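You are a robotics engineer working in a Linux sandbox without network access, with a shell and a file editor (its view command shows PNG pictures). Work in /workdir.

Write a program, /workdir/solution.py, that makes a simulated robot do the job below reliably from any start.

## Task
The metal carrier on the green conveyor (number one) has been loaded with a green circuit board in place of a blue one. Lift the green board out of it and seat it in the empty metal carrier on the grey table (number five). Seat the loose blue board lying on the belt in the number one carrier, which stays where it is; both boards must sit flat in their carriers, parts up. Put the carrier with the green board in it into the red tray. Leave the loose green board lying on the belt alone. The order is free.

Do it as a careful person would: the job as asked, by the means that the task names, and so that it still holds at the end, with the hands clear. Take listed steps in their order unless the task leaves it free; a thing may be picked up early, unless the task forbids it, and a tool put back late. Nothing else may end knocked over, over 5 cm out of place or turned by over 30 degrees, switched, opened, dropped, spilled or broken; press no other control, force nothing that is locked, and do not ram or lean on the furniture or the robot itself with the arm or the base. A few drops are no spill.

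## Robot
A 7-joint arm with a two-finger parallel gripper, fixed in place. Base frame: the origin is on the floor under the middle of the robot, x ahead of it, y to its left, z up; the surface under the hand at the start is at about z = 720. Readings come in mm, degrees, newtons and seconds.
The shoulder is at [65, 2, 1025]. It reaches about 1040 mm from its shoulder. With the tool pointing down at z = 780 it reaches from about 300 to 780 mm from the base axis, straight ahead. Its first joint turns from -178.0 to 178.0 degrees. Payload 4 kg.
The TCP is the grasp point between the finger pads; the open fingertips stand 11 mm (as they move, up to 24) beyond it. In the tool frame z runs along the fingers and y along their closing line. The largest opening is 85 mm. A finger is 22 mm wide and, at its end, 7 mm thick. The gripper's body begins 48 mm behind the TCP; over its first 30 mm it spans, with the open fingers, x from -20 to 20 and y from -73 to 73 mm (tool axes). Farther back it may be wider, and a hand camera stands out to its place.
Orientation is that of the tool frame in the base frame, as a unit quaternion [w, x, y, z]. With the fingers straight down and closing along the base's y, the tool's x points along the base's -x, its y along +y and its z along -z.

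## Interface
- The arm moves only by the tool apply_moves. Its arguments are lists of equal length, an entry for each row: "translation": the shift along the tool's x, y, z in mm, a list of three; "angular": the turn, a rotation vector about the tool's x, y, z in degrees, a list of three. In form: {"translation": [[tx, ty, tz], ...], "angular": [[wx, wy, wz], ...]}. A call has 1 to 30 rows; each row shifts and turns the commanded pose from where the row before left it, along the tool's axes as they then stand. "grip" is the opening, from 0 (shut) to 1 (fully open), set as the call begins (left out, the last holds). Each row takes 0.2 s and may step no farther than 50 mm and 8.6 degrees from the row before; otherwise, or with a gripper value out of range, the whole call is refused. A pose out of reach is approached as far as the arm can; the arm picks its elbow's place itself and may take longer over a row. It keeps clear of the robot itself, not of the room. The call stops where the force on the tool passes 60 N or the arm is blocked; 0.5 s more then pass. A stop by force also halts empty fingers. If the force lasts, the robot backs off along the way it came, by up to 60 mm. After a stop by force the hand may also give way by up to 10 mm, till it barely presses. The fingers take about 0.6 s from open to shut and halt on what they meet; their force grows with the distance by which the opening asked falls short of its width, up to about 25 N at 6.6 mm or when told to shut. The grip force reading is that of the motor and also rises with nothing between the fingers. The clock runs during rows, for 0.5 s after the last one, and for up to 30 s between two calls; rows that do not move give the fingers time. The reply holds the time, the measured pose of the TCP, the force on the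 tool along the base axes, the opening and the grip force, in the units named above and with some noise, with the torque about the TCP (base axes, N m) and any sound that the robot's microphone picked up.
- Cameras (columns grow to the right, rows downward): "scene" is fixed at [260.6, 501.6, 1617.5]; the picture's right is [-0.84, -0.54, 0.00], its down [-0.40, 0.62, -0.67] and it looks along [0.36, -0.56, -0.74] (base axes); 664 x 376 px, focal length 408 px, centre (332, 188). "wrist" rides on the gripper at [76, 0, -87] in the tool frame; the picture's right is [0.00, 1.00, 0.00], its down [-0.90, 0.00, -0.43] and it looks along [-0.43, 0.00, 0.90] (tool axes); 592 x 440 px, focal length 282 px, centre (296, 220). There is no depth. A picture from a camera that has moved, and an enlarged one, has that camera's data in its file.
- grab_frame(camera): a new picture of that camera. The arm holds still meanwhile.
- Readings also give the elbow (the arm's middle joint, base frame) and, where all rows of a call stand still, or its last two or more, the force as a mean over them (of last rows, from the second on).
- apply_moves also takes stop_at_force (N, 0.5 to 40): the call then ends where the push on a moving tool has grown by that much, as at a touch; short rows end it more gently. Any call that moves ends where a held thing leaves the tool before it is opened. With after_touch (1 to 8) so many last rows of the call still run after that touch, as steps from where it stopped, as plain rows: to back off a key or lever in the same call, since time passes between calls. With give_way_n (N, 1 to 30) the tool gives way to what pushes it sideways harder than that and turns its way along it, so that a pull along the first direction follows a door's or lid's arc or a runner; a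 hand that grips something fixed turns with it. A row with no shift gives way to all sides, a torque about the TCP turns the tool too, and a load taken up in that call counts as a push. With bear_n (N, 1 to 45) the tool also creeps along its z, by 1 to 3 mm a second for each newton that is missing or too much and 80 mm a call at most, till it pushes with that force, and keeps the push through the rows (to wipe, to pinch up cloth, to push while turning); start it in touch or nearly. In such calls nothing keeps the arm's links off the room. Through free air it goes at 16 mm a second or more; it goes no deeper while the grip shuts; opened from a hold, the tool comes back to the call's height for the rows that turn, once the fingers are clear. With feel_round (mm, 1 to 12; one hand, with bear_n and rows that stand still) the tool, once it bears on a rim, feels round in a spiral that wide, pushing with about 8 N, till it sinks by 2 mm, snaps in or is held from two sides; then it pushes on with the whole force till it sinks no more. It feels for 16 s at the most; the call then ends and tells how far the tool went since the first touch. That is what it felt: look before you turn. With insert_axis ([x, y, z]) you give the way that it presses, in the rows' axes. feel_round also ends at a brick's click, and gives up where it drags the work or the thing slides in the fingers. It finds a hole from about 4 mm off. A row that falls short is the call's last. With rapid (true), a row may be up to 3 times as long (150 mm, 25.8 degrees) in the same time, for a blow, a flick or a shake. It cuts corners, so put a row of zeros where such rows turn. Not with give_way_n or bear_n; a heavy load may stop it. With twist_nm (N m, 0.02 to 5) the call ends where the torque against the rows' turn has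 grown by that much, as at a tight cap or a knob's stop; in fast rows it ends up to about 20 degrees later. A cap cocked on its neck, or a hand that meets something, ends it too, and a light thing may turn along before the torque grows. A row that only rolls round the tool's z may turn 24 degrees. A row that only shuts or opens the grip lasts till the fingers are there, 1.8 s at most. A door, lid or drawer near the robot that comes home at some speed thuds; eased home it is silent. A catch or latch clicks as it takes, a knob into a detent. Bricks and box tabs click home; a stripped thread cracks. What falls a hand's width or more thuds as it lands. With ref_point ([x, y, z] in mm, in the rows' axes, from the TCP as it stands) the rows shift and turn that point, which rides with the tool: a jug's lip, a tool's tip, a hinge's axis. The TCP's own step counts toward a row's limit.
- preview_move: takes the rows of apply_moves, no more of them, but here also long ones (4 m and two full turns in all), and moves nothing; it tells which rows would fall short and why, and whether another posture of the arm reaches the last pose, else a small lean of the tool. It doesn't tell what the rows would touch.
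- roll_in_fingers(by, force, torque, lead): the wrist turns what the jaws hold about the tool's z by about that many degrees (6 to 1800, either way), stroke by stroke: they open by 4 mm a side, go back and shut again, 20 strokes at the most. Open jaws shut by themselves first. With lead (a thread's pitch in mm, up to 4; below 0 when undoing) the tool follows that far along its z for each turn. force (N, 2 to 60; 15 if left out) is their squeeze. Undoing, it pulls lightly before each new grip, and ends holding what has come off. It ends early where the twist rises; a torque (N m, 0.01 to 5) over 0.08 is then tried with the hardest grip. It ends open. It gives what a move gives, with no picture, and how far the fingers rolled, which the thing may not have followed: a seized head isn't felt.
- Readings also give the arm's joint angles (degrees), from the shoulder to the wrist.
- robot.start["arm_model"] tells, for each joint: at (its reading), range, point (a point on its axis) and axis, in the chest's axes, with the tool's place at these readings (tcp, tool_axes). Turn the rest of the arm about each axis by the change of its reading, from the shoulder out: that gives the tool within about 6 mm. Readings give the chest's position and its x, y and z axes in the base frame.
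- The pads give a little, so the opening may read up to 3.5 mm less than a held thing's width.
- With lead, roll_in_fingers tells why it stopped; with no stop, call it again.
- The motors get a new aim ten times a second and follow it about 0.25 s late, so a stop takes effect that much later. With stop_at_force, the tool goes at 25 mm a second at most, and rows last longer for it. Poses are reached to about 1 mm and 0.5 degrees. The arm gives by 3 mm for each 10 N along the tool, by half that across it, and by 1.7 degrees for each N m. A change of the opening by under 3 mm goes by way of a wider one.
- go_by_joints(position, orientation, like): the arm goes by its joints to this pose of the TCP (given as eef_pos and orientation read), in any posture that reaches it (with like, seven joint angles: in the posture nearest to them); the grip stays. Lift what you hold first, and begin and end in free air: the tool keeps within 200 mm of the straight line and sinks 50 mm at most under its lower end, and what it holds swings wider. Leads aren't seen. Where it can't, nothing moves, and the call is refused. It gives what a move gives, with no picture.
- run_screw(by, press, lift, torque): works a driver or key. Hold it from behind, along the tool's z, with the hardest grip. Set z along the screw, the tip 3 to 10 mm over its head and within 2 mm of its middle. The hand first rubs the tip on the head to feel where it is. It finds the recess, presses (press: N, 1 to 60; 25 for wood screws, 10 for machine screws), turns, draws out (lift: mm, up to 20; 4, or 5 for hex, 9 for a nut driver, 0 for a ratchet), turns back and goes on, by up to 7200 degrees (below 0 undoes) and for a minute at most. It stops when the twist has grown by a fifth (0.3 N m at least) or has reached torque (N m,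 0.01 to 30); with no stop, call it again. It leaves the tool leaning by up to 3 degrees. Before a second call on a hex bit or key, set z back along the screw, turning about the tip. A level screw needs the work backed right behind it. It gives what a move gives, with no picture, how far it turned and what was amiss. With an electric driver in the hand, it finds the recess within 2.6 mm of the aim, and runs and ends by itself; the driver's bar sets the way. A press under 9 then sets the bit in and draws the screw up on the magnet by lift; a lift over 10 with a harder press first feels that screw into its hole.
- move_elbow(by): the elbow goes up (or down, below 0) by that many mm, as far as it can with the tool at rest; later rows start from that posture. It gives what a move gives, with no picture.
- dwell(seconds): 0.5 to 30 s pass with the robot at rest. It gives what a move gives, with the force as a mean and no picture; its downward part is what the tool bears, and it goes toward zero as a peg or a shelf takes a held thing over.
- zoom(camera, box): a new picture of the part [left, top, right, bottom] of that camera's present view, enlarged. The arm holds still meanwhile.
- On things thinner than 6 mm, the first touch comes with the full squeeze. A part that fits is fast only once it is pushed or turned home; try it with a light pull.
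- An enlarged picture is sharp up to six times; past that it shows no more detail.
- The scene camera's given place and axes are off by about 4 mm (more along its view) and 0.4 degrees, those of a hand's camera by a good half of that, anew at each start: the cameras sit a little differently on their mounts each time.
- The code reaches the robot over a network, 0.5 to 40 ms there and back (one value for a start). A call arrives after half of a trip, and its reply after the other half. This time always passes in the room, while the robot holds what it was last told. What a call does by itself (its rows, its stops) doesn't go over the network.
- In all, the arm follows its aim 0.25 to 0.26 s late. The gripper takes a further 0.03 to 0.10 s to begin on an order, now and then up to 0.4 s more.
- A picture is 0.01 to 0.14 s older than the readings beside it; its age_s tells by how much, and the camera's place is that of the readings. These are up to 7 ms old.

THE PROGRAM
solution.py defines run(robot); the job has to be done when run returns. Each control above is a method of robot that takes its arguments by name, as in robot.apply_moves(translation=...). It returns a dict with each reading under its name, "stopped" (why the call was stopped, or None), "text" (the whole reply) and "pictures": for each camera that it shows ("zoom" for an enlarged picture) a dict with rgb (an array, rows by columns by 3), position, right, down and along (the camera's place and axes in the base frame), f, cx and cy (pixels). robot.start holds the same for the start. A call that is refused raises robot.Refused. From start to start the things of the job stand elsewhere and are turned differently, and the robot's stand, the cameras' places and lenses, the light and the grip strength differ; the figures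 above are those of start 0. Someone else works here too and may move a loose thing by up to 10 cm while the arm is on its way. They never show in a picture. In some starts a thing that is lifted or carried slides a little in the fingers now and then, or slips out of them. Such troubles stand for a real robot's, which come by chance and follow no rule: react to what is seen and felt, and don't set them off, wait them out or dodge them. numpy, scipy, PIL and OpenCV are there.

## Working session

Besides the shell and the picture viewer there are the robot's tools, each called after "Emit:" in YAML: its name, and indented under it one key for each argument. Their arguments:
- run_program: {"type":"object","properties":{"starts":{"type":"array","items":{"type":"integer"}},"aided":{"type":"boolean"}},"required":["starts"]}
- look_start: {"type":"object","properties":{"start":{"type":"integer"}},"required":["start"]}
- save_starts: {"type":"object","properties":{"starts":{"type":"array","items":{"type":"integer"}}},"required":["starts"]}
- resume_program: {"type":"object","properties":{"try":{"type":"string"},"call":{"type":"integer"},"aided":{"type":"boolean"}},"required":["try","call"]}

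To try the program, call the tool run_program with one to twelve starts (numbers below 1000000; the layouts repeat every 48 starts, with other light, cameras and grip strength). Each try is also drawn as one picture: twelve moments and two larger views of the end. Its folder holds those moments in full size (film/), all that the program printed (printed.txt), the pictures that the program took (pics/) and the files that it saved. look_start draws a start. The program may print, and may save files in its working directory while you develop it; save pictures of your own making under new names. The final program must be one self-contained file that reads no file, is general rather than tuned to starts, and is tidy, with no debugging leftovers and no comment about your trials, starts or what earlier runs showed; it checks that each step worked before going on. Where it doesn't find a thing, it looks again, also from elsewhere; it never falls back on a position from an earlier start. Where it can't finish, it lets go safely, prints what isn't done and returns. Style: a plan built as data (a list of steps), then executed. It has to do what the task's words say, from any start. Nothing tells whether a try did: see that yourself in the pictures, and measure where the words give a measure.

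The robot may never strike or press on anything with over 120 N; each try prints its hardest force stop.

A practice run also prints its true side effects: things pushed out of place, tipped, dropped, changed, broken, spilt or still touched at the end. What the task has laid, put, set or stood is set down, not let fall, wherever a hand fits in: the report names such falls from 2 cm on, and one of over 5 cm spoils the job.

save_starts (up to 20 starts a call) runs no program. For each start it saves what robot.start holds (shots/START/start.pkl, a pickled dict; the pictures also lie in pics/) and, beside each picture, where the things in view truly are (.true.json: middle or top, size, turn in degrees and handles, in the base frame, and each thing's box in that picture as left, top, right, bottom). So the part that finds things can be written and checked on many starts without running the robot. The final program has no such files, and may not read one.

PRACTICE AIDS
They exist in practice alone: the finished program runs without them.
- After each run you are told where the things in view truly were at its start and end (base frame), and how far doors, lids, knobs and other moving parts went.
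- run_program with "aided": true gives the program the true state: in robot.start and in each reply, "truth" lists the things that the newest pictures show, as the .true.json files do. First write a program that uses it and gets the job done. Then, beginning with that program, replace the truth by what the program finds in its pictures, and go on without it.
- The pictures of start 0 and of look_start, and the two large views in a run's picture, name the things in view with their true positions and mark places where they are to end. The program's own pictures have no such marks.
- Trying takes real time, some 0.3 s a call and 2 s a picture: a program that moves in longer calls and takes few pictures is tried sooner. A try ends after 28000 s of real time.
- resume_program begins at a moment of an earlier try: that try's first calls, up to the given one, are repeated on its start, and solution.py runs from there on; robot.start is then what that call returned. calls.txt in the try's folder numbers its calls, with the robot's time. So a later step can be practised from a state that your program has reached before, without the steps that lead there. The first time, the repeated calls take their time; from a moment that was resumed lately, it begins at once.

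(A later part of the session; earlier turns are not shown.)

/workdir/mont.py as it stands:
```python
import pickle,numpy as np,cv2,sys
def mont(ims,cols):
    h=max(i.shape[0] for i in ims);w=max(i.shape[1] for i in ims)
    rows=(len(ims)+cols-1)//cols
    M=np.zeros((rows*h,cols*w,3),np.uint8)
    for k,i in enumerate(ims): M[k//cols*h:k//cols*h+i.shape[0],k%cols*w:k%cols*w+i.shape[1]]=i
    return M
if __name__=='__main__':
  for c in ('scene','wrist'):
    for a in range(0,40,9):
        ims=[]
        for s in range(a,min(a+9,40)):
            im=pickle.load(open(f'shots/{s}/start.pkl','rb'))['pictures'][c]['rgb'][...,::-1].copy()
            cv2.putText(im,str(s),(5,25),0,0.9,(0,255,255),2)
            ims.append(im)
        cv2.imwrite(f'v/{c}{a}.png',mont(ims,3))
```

View /workdir/v/scene0.png

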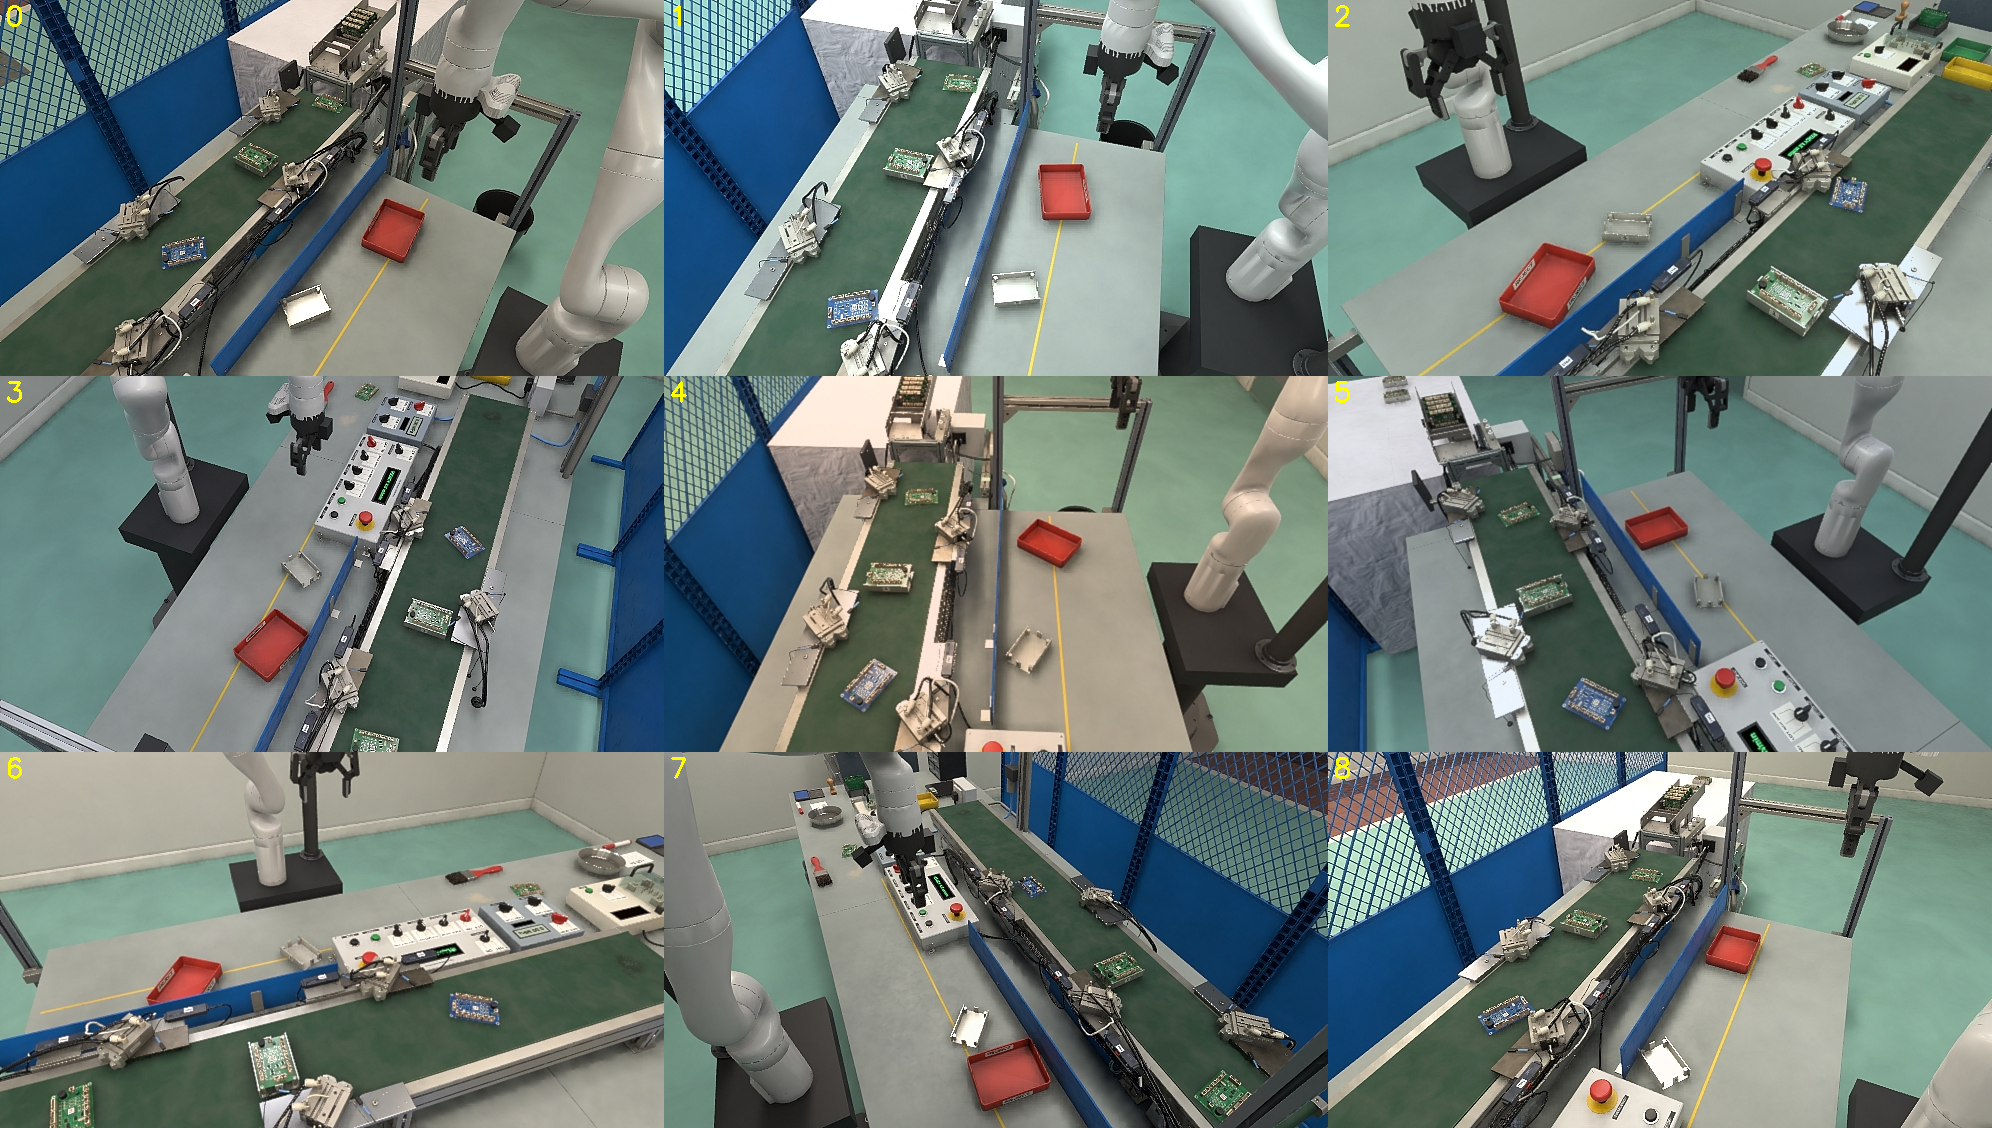

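View /workdir/v/scene9.png

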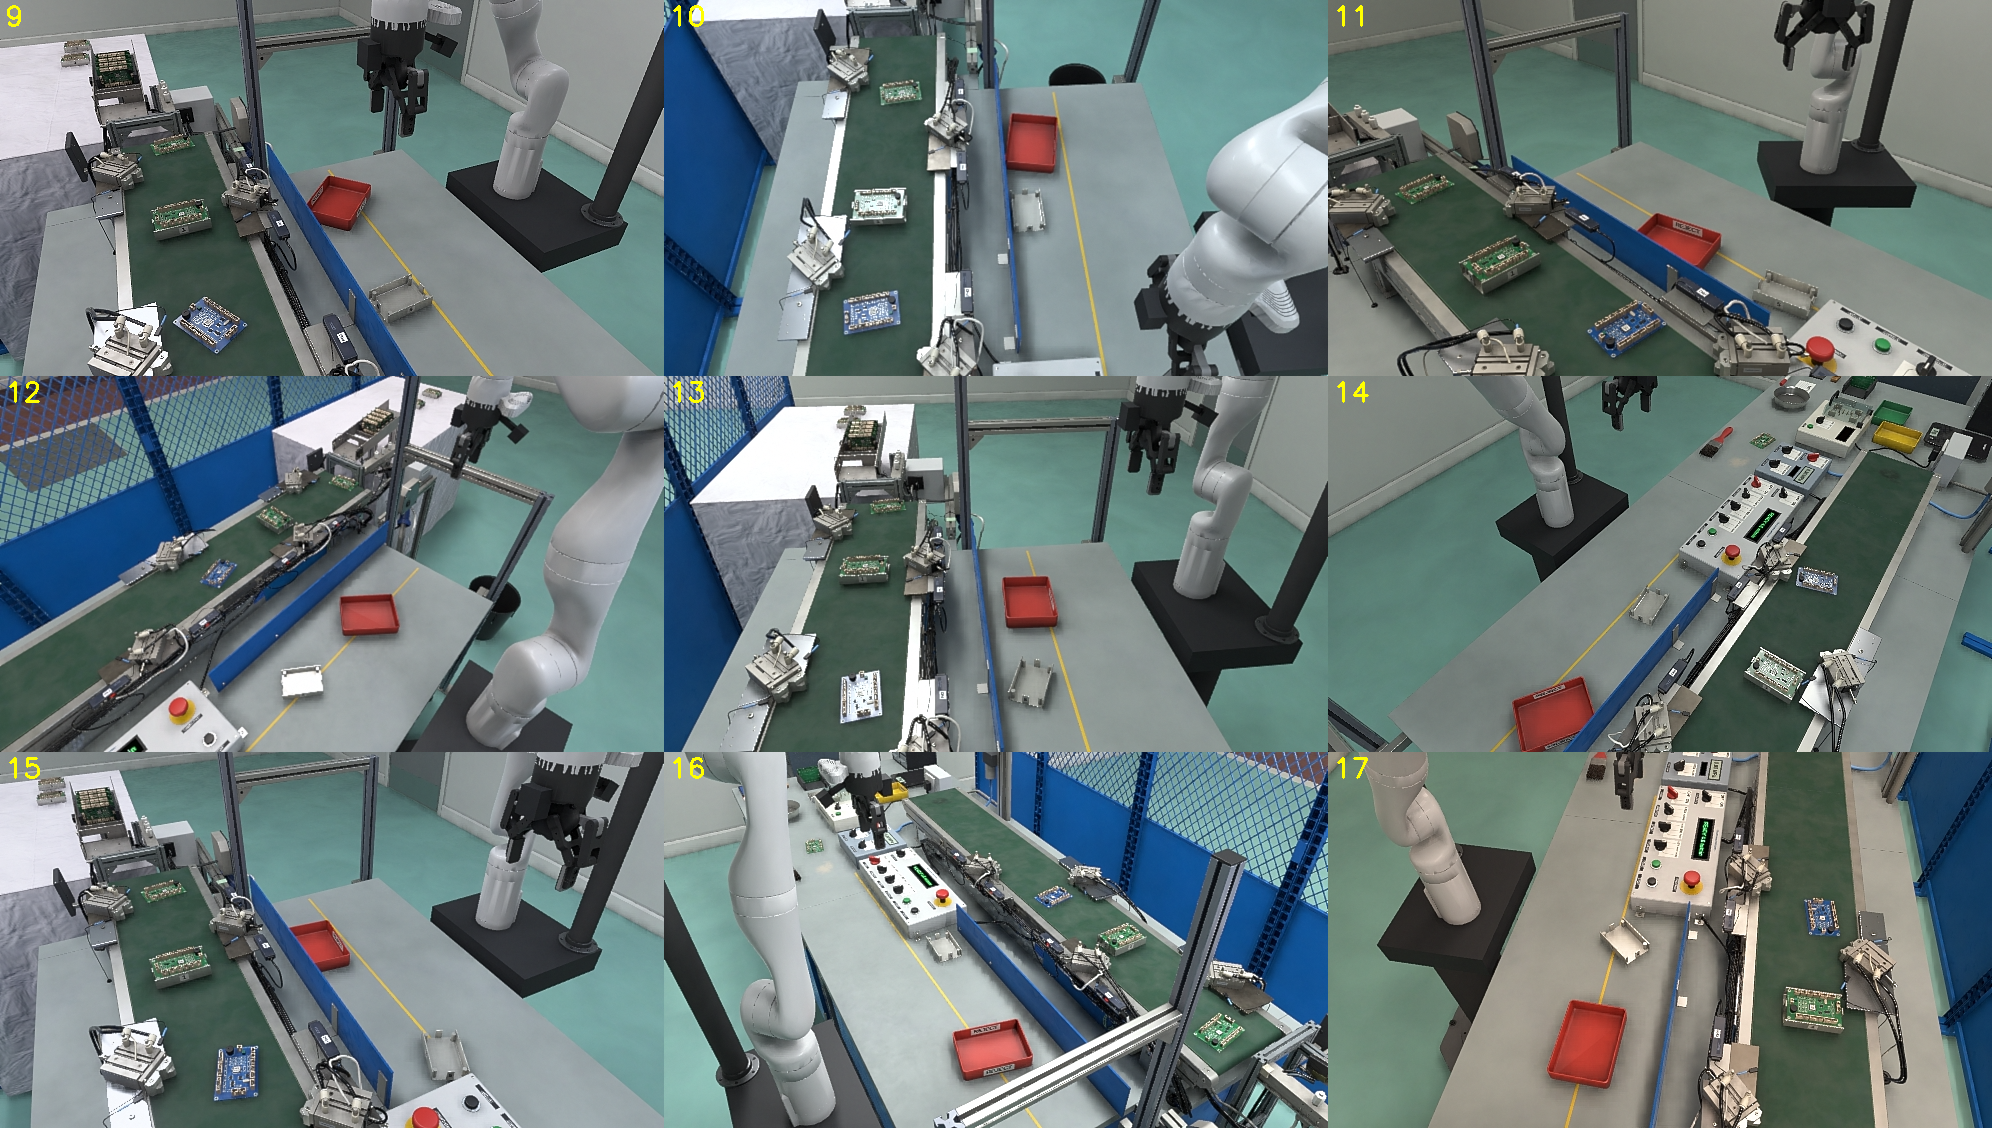

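View /workdir/v/wrist9.png

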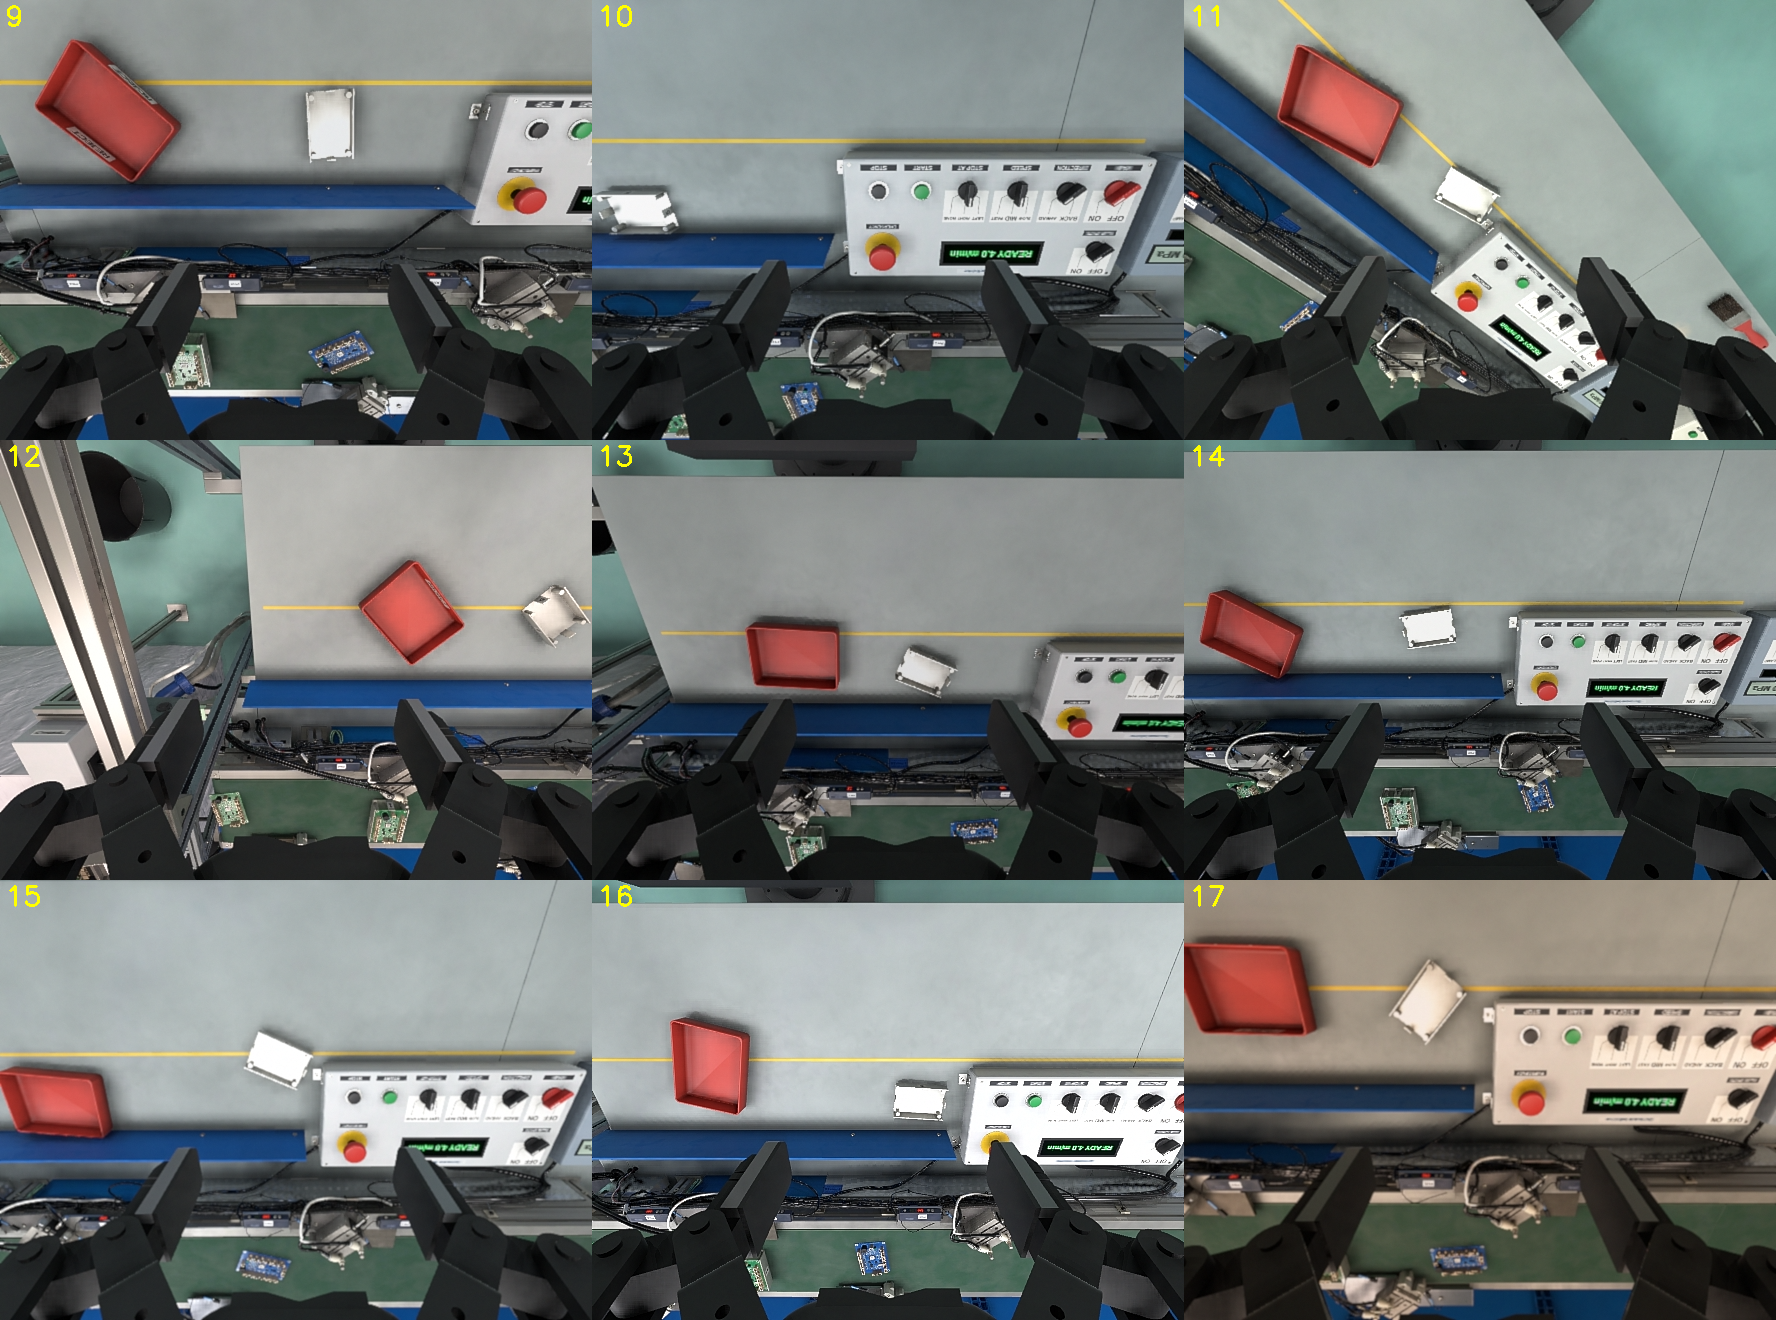

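View /workdir/v/scene18.png

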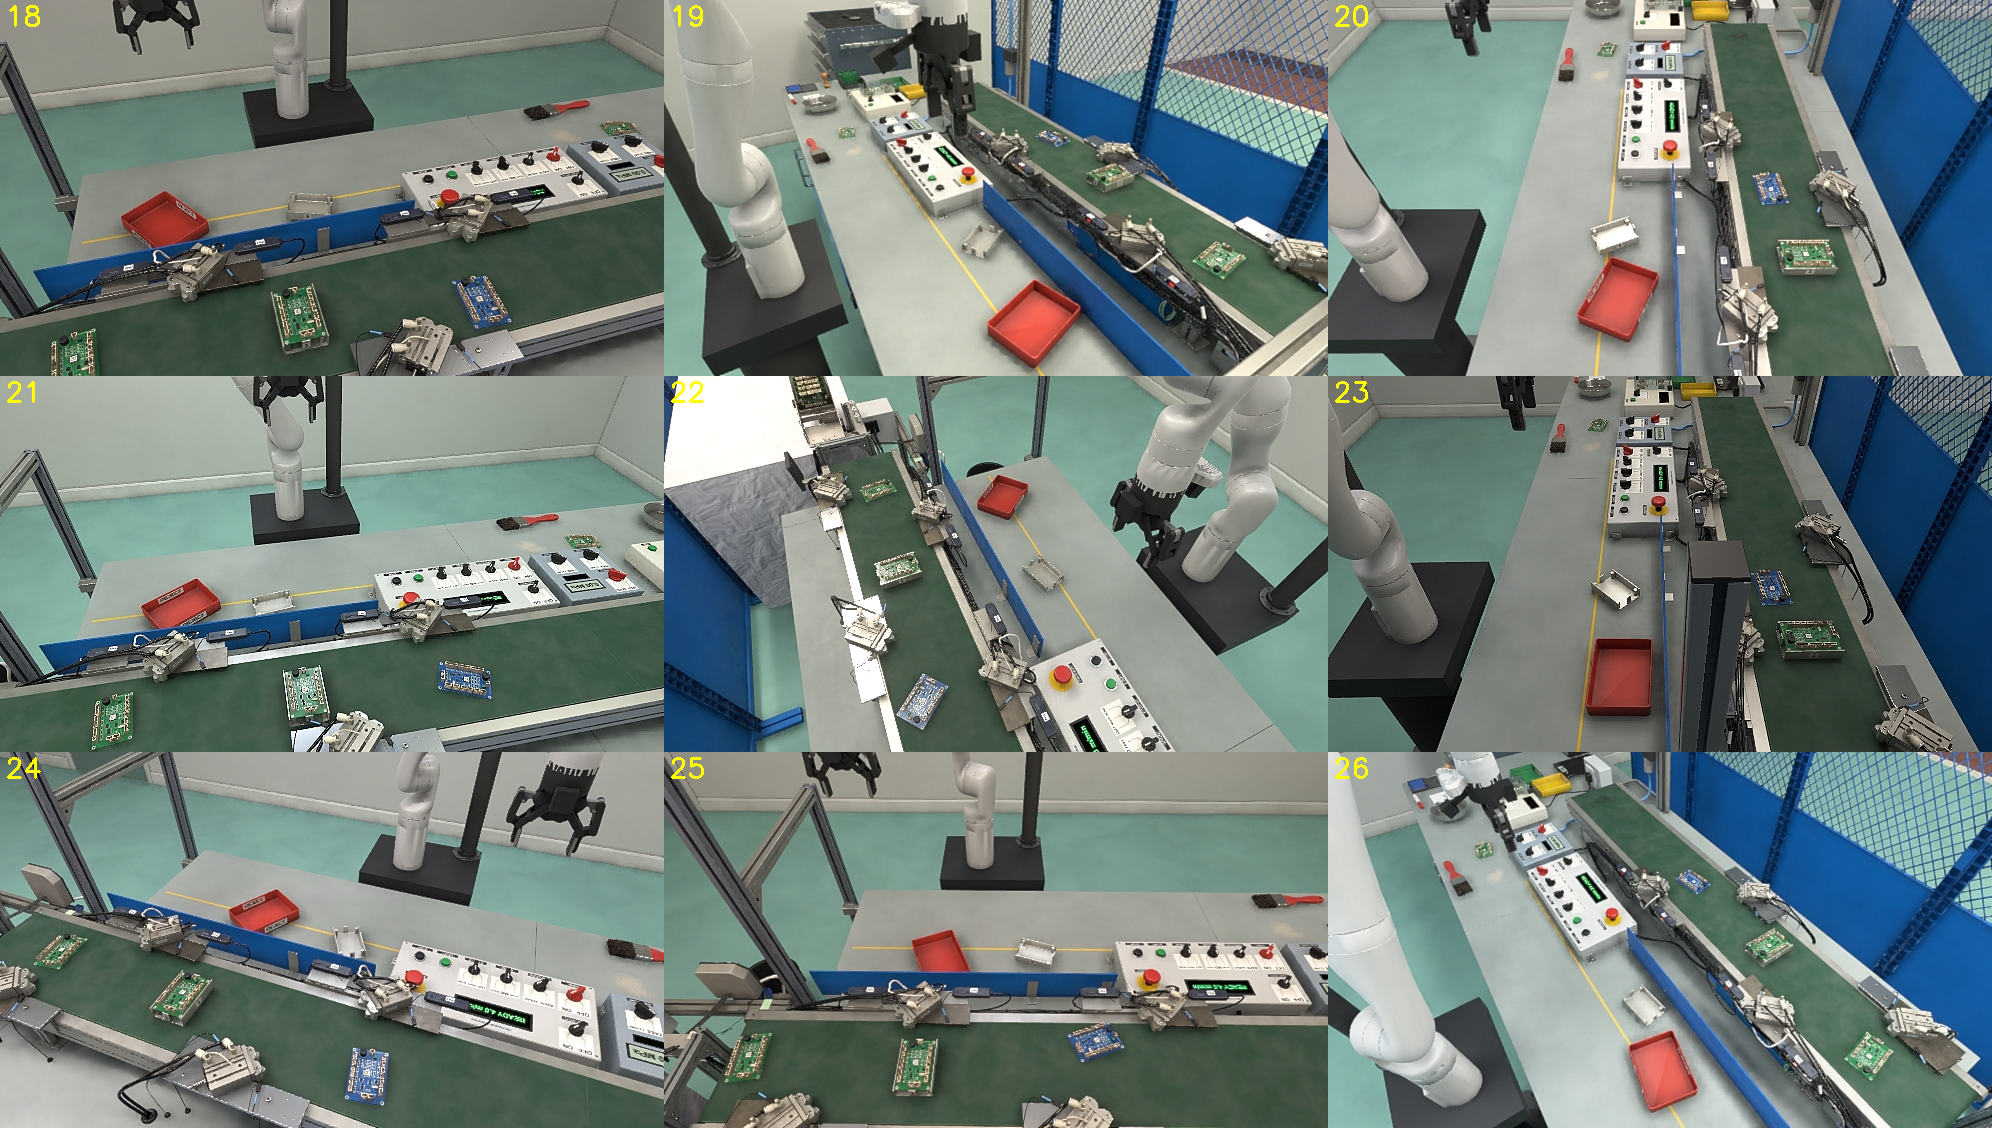

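```bash
cd /workdir; cat > lib0.py <<'E'
import numpy as np, cv2, pickle
from scipy.spatial.transform import Rotation as Rot
def Rq(q): return Rot.from_quat([q[1],q[2],q[3],q[0]]).as_matrix()
def qR(R):
    x,y,z,w=Rot.from_matrix(R).as_quat(); return [float(w),float(x),float(y),float(z)]
def Rz(a): return Rot.from_euler('z',a,degrees=True).as_matrix()
def toolR(head,lean):
    # tool x points toward heading (camera on far side), fingers lean toward heading
    R0=np.array([[1,0,0],[0,-1,0],[0,0,-1.]])
    return Rz(head)@Rot.from_euler('y',-lean,degrees=True).as_matrix()@R0
def proj(p,X):
    d=np.asarray(X,float)-p['position']
    z=d@p['along']
    return np.stack([p['cx']+p['f']*(d@p['right'])/z,p['cy']+p['f']*(d@p['down'])/z],-1)
class A:
    def __init__(s,robot): s.r=robot; s.last=robot.start; s.n=0; s.log=[]
    def pose(s): return np.array(s.last['eef_pos'],float),Rq(s.last['orientation'])
    def rows(s,p,R,step=40,ang=7):
        p0,R0=s.pose()
        rv=Rot.from_matrix(R0.T@R).as_rotvec()
        n=int(max(1,np.ceil(np.linalg.norm(p-p0)/step),np.ceil(np.degrees(np.linalg.norm(rv))/ang)))
        T=[];W=[]
        for k in range(n):
            Rk=R0@Rot.from_rotvec(rv*k/n).as_matrix()
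            T.append((Rk.T@(p-p0)/n).tolist());W.append(np.degrees(rv/n).tolist())
        return T,W
    def go(s,p,R=None,step=40,ang=7,**kw):
        p=np.array(p,float)
        if R is None: R=s.pose()[1]
        T,W=s.rows(p,R,step,ang)
        for i in range(0,len(T),30):
            s.last=s.r.apply_moves(translation=T[i:i+30],angular=W[i:i+30],**kw)
            if s.last['stopped']: break
        s.show('go',p,R)
        return s.last
    def show(s,w,p=None,R=None):
        l=s.last; p1,R1=s.pose()
        e='' if p is None else f"err {np.round(p1-p,1)} {np.degrees(Rot.from_matrix(R1@R.T).as_rotvec()).round(1)}"
        print(w,'t',l['clock'],p1,e,'F',l['contact_force'],'g',l['grip_width'],l['grip_force'],'q',l['joint angles'],'el',l['elbow'],l['stopped'])
    def grip(s,g,n=4):
        s.last=s.r.apply_moves(translation=[[0,0,0]]*n,angular=[[0,0,0]]*n,grip=g); s.show('grip')
    def keep(s,name,r,key):
        p=r['pictures'][key]
        cv2.imwrite(name+'.png',p['rgb'][...,::-1])
        d=dict(p); d['eef']=r.get('eef_pos'); d['q']=r.get('orientation'); d['truth']=r.get('truth')
        pickle.dump(d,open(name+'.pkl','wb'))
        return p
    def shot(s,name,cam='wrist'):
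        return s.keep(name,s.r.grab_frame(camera=cam),cam)
    def zoomat(s,name,cam,pic,X,half):
        c=proj(pic,X); h,w=pic['rgb'].shape[:2]
        hw=half;hh=half*h/w
        x=min(max(c[0],hw),w-hw);y=min(max(c[1],hh),h-hh)
        return s.keep(name,s.r.zoom(camera=cam,box=[int(x-hw),int(y-hh),int(x+hw),int(y+hh)]),'zoom')
E
cat lib0.py > solution.py; cat >> solution.py <<'E'
def run(robot):
    a=A(robot)
    sc=robot.start['pictures']['scene']
    a.zoomat('s_c1','scene',sc,[853,-48,870],55)
    a.zoomat('s_c5','scene',sc,[541,173,735],55)
    a.zoomat('s_bl','scene',sc,[805,259,855],55)
    a.zoomat('s_gr','scene',sc,[376,-17,1230],130)
    print(robot.preview_move(translation=[[-477,-31,270]],angular=[[0,0,0]])['text'])
    r=a.go([400,0,1100],toolR(90,0)); print(r['text']); print(list(r['pictures']))
    a.zoomat('s_gr2','scene',sc,[400,0,1200],130)
    a.go([450,50,1050],toolR(0,0))
    a.go([520,173,900],toolR(0,25))
    w=a.shot('w_c5'); a.zoomat('z_c5','wrist',w,[541,173,735],90)
    a.go([500,173,830],toolR(0,0))
    w=a.shot('w_c5b'); a.zoomat('z_c5b','wrist',w,[541,173,735],120)
    a.go([600,100,1000],toolR(0,25))
    a.go([780,-48,1000],toolR(0,35))
    w=a.shot('w_c1'); a.zoomat('z_c1','wrist',w,[853,-48,873],90)
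    a.go([820,-48,940],toolR(0,35))
    w=a.shot('w_c1b'); a.zoomat('z_c1b','wrist',w,[853,-48,873],120)
    a.zoomat('s_gr3','scene',sc,[780,-48,960],130)
    a.go([780,0,1000],toolR(0,35))
    a.go([760,240,980],toolR(20,35))
    w=a.shot('w_bl'); a.zoomat('z_bl','wrist',w,[805,259,853],90)
E
```

```text
(no output)
```

Emit:
run_program:
  starts: [0]
  aided: true

```text
start 0: the program ran to its end; ended at 18 s after 26 calls; force stops 0; side effects: none; picture: runs/004_start0/film.png
truly, at the start (base frame, mm): circuit board middle [853.0, -48.0, 878.0], turned -90.0 degrees; seat of the number five carrier top [541.0, 173.0, 743.0], turned -34.0 degrees; circuit board middle [805.0, 259.0, 857.0], turned 140.0 degrees; seat of the number one carrier top [853.0, -48.0, 873.0], turned -90.0 degrees; number five board carrier middle [541.0, 173.0, 733.0], turned -34.0 degrees; reject tray top [470.0, -133.0, 723.0], turned -85.0 degrees; right switch lead middle [674.0, -83.0, 853.0]; right cylinder cable middle [682.0, -41.0, 851.0]; reject tray middle [470.0, -133.0, 737.0], turned -85.0 degrees
truly, at the end (base frame, mm): seat of the number five carrier top [541.0, 173.0, 743.0], turned -34.0 degrees; circuit board middle [805.0, 259.0, 857.0], turned 140.0 degrees; number five board carrier middle [541.0, 173.0, 733.0], turned -34.0 degrees; reject tray top [470.0, -133.0, 723.0], turned -85.0 degrees; left second amplifier lead middle [691.0, 283.0, 846.0]; left fibre loop middle [689.0, 361.0, 830.0]; left far clamp jaw middle [939.0, 278.0, 870.0], slid to 0.0 (shut 0.0, open 55.0); left near clamp jaw middle [739.0, 435.0, 870.0], slid to 0.3 (shut 0.0, open 60.0); left switch lead middle [674.0, 417.0, 853.0]; right amplifier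 lead middle [686.0, 93.0, 814.0]; left cylinder cable middle [682.0, 459.0, 851.0]; right cylinder cable middle [682.0, -41.0, 851.0]; red emergency stop middle [595.0, 485.0, 799.0], slid to 0.0 (shut 0.0, open 8.0); right switch lead middle [674.0, -83.0, 853.0]
truly, parts that move: right near clamp jaw slides from 0 (shut) to 60 (open) mm: 0.3 at the start, 0.3 to 0.3 on the way, 0.3 at the end; black stop button slides from 0 (shut) to 5 (open) mm: -0 at the start, -0 to -0 on the way, -0 at the end; red emergency stop slides from 0 (shut) to 8 (open) mm: 0 at the start, 0 to 0 on the way, 0 at the end; left near clamp jaw slides from 0 (shut) to 60 (open) mm: 0.3 at the start, 0.3 to 0.3 on the way, 0.3 at the end; left far clamp jaw slides from 0 (shut) to 55 (open) mm: 0 at the start, 0 to 0 on the way, 0 at the end; right far clamp jaw slides from 0 (shut) to 55 (open) mm: 0 at the start, 0 to 0 on the way, 0 at the end
would fall short: row 1 (row 1: joint 7 at its end (1 is at the shoulder); short by 111.0 mm and 0.0 degrees; no clear posture reaches the last pose from here; it does with the tool turned by [0.0, -30.0, 0.0] degrees about the base axes)
go t 3.4 [ 3.9940e+02 -1.0000e-01  1.0994e+03] err [-0.6 -0.1 -0.6] [-0.2  0.   0. ] F [0.7, -0.5, -0.3] g 85.3 0.0 q [107.2, -11.8, 95.8, 94.4, 11.9, 84.5, 77.6] el [94.9, -73.6, 1437.4] None
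clock: 3.4
eef_pos: [399.4, -0.1, 1099.4]
orientation: [0.001, 0.707, 0.707, -0.001]
contact_force: [0.7, -0.5, -0.3]
torque: [0.01, -0.02, 0.0]
grip_width: 85.3
grip_force: 0.0
joint angles: [107.2, -11.8, 95.8, 94.4, 11.9, 84.5, 77.6]
elbow: [94.9, -73.6, 1437.4]
joints allow a turn about the tool's z of: [260.0, -150.0]
chest position: [-0.3, -0.2, 1024.8]
chest axes: [[1.0, 0.0, 0.0], [0.0, 1.0, 0.0], [0.0, 0.0, 1.0]]
[]
go t 6.5 [ 450.2   51.  1050.3] err [0.2 1.  0.3] [ 0.  -0.1  0.1] F [0.7, 0.2, 1.4] g 85.3 0.0 q [144.0, -16.5, 126.9, 93.4, 13.6, 76.8, -18.9] el [161.8, -54.2, 1431.6] None
go t 8.5 [522.  172.3 900.8] err [ 2.  -0.7  0.8] [ 0.2  0.3 -0.3] F [0.3, -0.2, -0.7] g 85.3 0.0 q [175.3, -26.8, 141.2, 115.9, 58.3, 32.9, -75.9] el [246.9, 0.2, 1400.6] None
go t 9.9 [499.1 172.7 829.4] err [-0.9 -0.3 -0.6] [ 0.1 -0.2  0.2] F [-0.7, 0.2, -0.2] g 85.3 0.0 q [166.9, -47.8, 127.0, 100.4, 45.8, 55.8, -58.3] el [365.8, -55.4, 1310.2] None
go t 11.7 [602.5  99.5 999.8] err [ 2.5 -0.5 -0.2] [-0.2  0.2 -0. ] F [0.2, 0.1, -0.4] g 85.3 0.1 q [150.5, -30.2, 118.9, 98.0, 48.1, 50.9, -48.9] el [245.9, -89.7, 1391.9] None
go t 13.5 [ 779.3  -44.8 1002.8] err [-0.7  3.2  2.8] [0.1 0.1 0. ] F [1.0, -0.4, -0.4] g 85.3 0.1 q [144.5, -47.2, 121.4, 75.2, 56.4, 47.0, -29.8] el [318.3, -167.3, 1312.7] None
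go t 14.5 [818.4 -48.7 937.9] err [-1.6 -0.7 -2.1] [ 0.  -0.2 -0.1] F [0.2, -0.4, 1.6] g 85.3 0.1 q [149.0, -54.4, 127.1, 71.2, 60.3, 42.0, -30.8] el [356.7, -161.0, 1275.1] None
go t 15.7 [ 780.9    1.6 1001.6] err [0.9 1.6 1.6] [-0.1 -0.3 -0.1] F [0.5, 0.0, -0.4] g 85.3 0.0 q [150.2, -46.0, 124.3, 75.9, 57.8, 46.3, -35.7] el [324.9, -133.8, 1319.7] None
go t 17.8 [757.7 240.  980.8] err [-2.3  0.   0.8] [-0.1 -0.   0.5] F [-0.9, 0.8, 0.3] g 85.3 0.1 q [169.4, -50.3, 122.7, 73.4, 60.6, 46.7, -33.8] el [378.0, -45.2, 1297.2] None
```

```bash
cd /workdir; ls runs/004_start0 runs/004_start0/*/ | head -80; cat > m.py <<'E'
import sys,cv2
from mont import mont
cols=int(sys.argv[1]); out=sys.argv[2]
cv2.imwrite(out,mont([cv2.imread(f) for f in sys.argv[3:]],cols))
E
D=runs/004_start0; F=$(dirname $(find $D -name s_c1.png)); python3 m.py 3 v/a.png $F/s_{c1,c5,bl,gr,gr2,gr3}.png; python3 m.py 3 v/b.png $F/{w_c5,z_c5,z_c5b,w_c1,z_c1,z_c1b,w_c1b,w_bl,z_bl}.png
```

```text
runs/004_start0:
calls.txt
film
film.png
pics
printed.txt
s_bl.pkl
s_bl.png
s_c1.pkl
s_c1.png
s_c5.pkl
s_c5.png
s_gr.pkl
s_gr.png
s_gr2.pkl
s_gr2.png
s_gr3.pkl
s_gr3.png
solution.py
w_bl.pkl
w_bl.png
w_c1.pkl
w_c1.png
w_c1b.pkl
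w_c1b.png
w_c5.pkl
w_c5.png
w_c5b.pkl
w_c5b.png
z_bl.pkl
z_bl.png
z_c1.pkl
z_c1.png
z_c1b.pkl
z_c1b.png
z_c5.pkl
z_c5.png
z_c5b.pkl
z_c5b.png

runs/004_start0/film/:
00_0s.png
01_0s.png
02_7s.png
03_7s.png
04_7s.png
05_12s.png
06_12s.png
07_18s.png
08_18s.png
09_18s.png
10_18s.png
11_18s.png

runs/004_start0/pics/:
000_scene.json
000_scene.png
000_wrist.json
000_wrist.png
001_zoom.json
001_zoom.png
002_zoom.json
002_zoom.png
003_zoom.json
003_zoom.png
004_zoom.json
004_zoom.png
007_zoom.json
007_zoom.png
011_wrist.json
011_wrist.png
012_zoom.json
012_zoom.png
014_wrist.json
014_wrist.png
015_zoom.json
015_zoom.png
019_wrist.json
019_wrist.png
020_zoom.json
```

View /workdir/v/a.png

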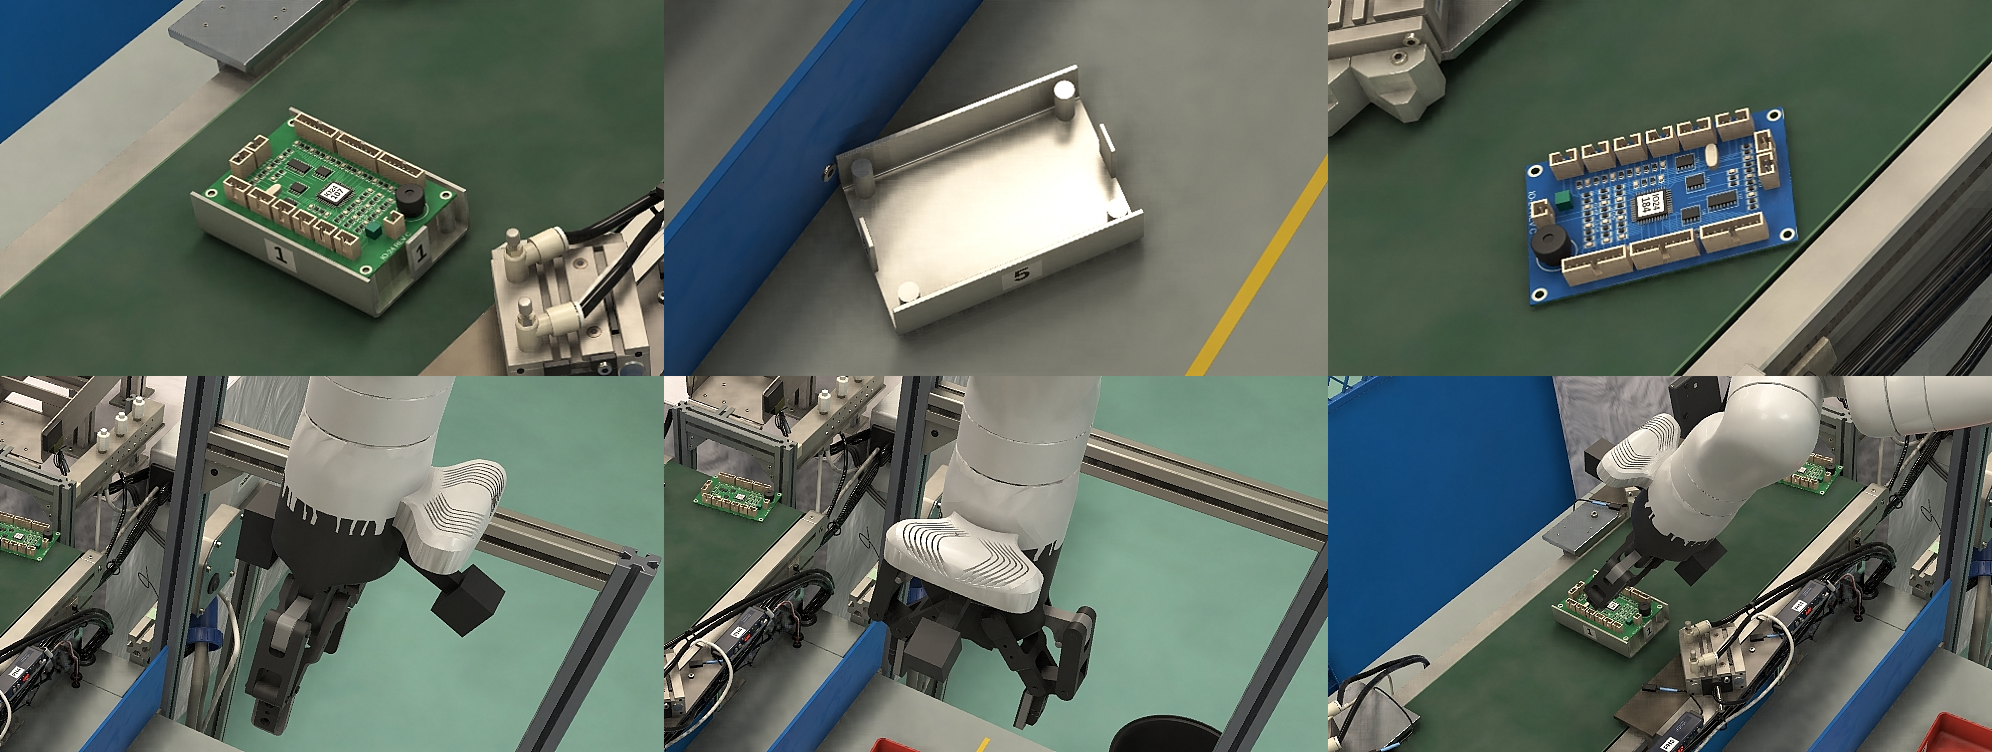

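View /workdir/v/b.png

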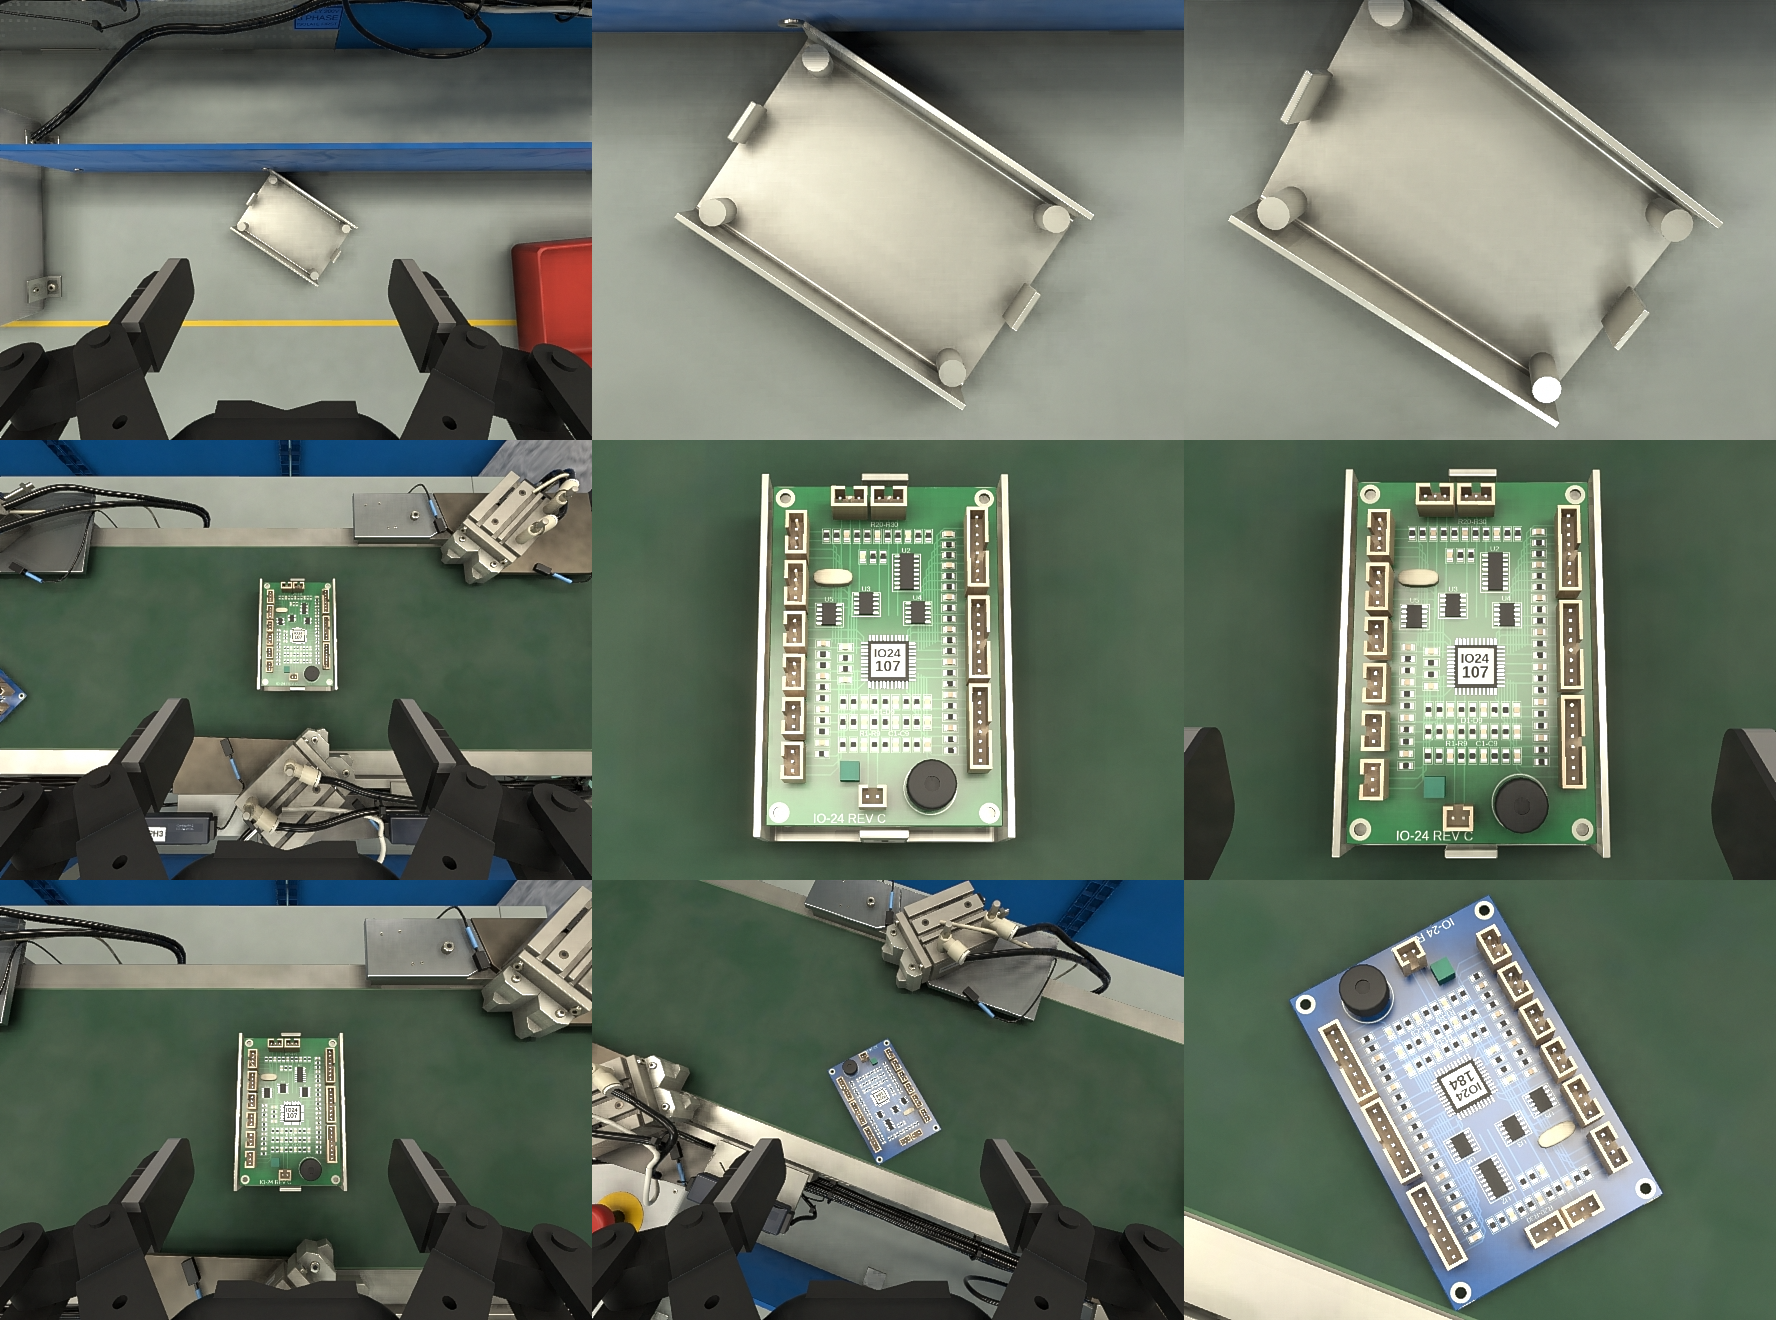

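```bash
cd /workdir; cat > tools.py <<'E'
from lib0 import *
def load(f): return pickle.load(open(f,'rb'))
def rect(p,c,yaw,z,hx,hy,ppm):
    # image columns = local x, rows = -local y
    xs=(np.arange(int(2*hx*ppm))+.5)/ppm-hx; ys=hy-(np.arange(int(2*hy*ppm))+.5)/ppm
    X,Y=np.meshgrid(xs,ys); R=Rz(yaw)
    P=np.stack([c[0]+R[0,0]*X+R[0,1]*Y,c[1]+R[1,0]*X+R[1,1]*Y,np.full_like(X,z)],-1)
    uv=(proj(p,P)-.5).astype(np.float32)
    return cv2.remap(p['rgb'],uv[...,0],uv[...,1],cv2.INTER_CUBIC)
def grid(im,hx,hy,ppm,step=10):
    im=im.copy()
    for x in np.arange(-(hx//step)*step,hx,step):
        c=int((x+hx)*ppm); im[:,c]=im[:,c]//2+np.array([127,0,127],np.uint8); cv2.putText(im,str(int(x)),(c+2,12),0,.4,(255,255,0),1)
    for y in np.arange(-(hy//step)*step,hy,step):
        r=min(int((hy-y)*ppm),im.shape[0]-1); im[r]=im[r]//2+np.array([127,0,127],np.uint8); cv2.putText(im,str(int(y)),(2,r-2),0,.4,(255,255,0),1)
    return im
def back(p,uv,z):
    uv=np.asarray(uv,float)
    d=p['along']+((uv[...,0:1]-p['cx'])*p['right']+(uv[...,1:2]-p['cy'])*p['down'])/p['f']
    return p['position']+d*((z-p['position'][2])/d[...,2:3])
def save(f,im): cv2.imwrite(f,im[...,::-1])
from mont import mont
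E
python3 - <<'E'
from tools import *
D='runs/004_start0/'
ims=[]
for n,z in (('z_c1b',874.6),('z_c1b',881.6)):
    p=load(D+n+'.pkl'); print({k:v for k,v in p.items() if k not in('rgb','truth')})
    ims.append(grid(rect(p,[853,-48],-90,z,42,56,9),42,56,9))
save('v/a.png',mont(ims,2))
E
```

```text
{'position': array([ 829.7,  -48.3, 1052.4]), 'right': array([-2.e-04, -1.e+00,  5.e-04]), 'down': array([-9.861e-01,  2.000e-04, -1.661e-01]), 'along': array([ 1.661e-01, -5.000e-04, -9.861e-01]), 'f': 695.7, 'cx': 300.9, 'cy': 192.9, 'age_s': 0.103, 'eef': None, 'q': None}
{'position': array([ 829.7,  -48.3, 1052.4]), 'right': array([-2.e-04, -1.e+00,  5.e-04]), 'down': array([-9.861e-01,  2.000e-04, -1.661e-01]), 'along': array([ 1.661e-01, -5.000e-04, -9.861e-01]), 'f': 695.7, 'cx': 300.9, 'cy': 192.9, 'age_s': 0.103, 'eef': None, 'q': None}
```

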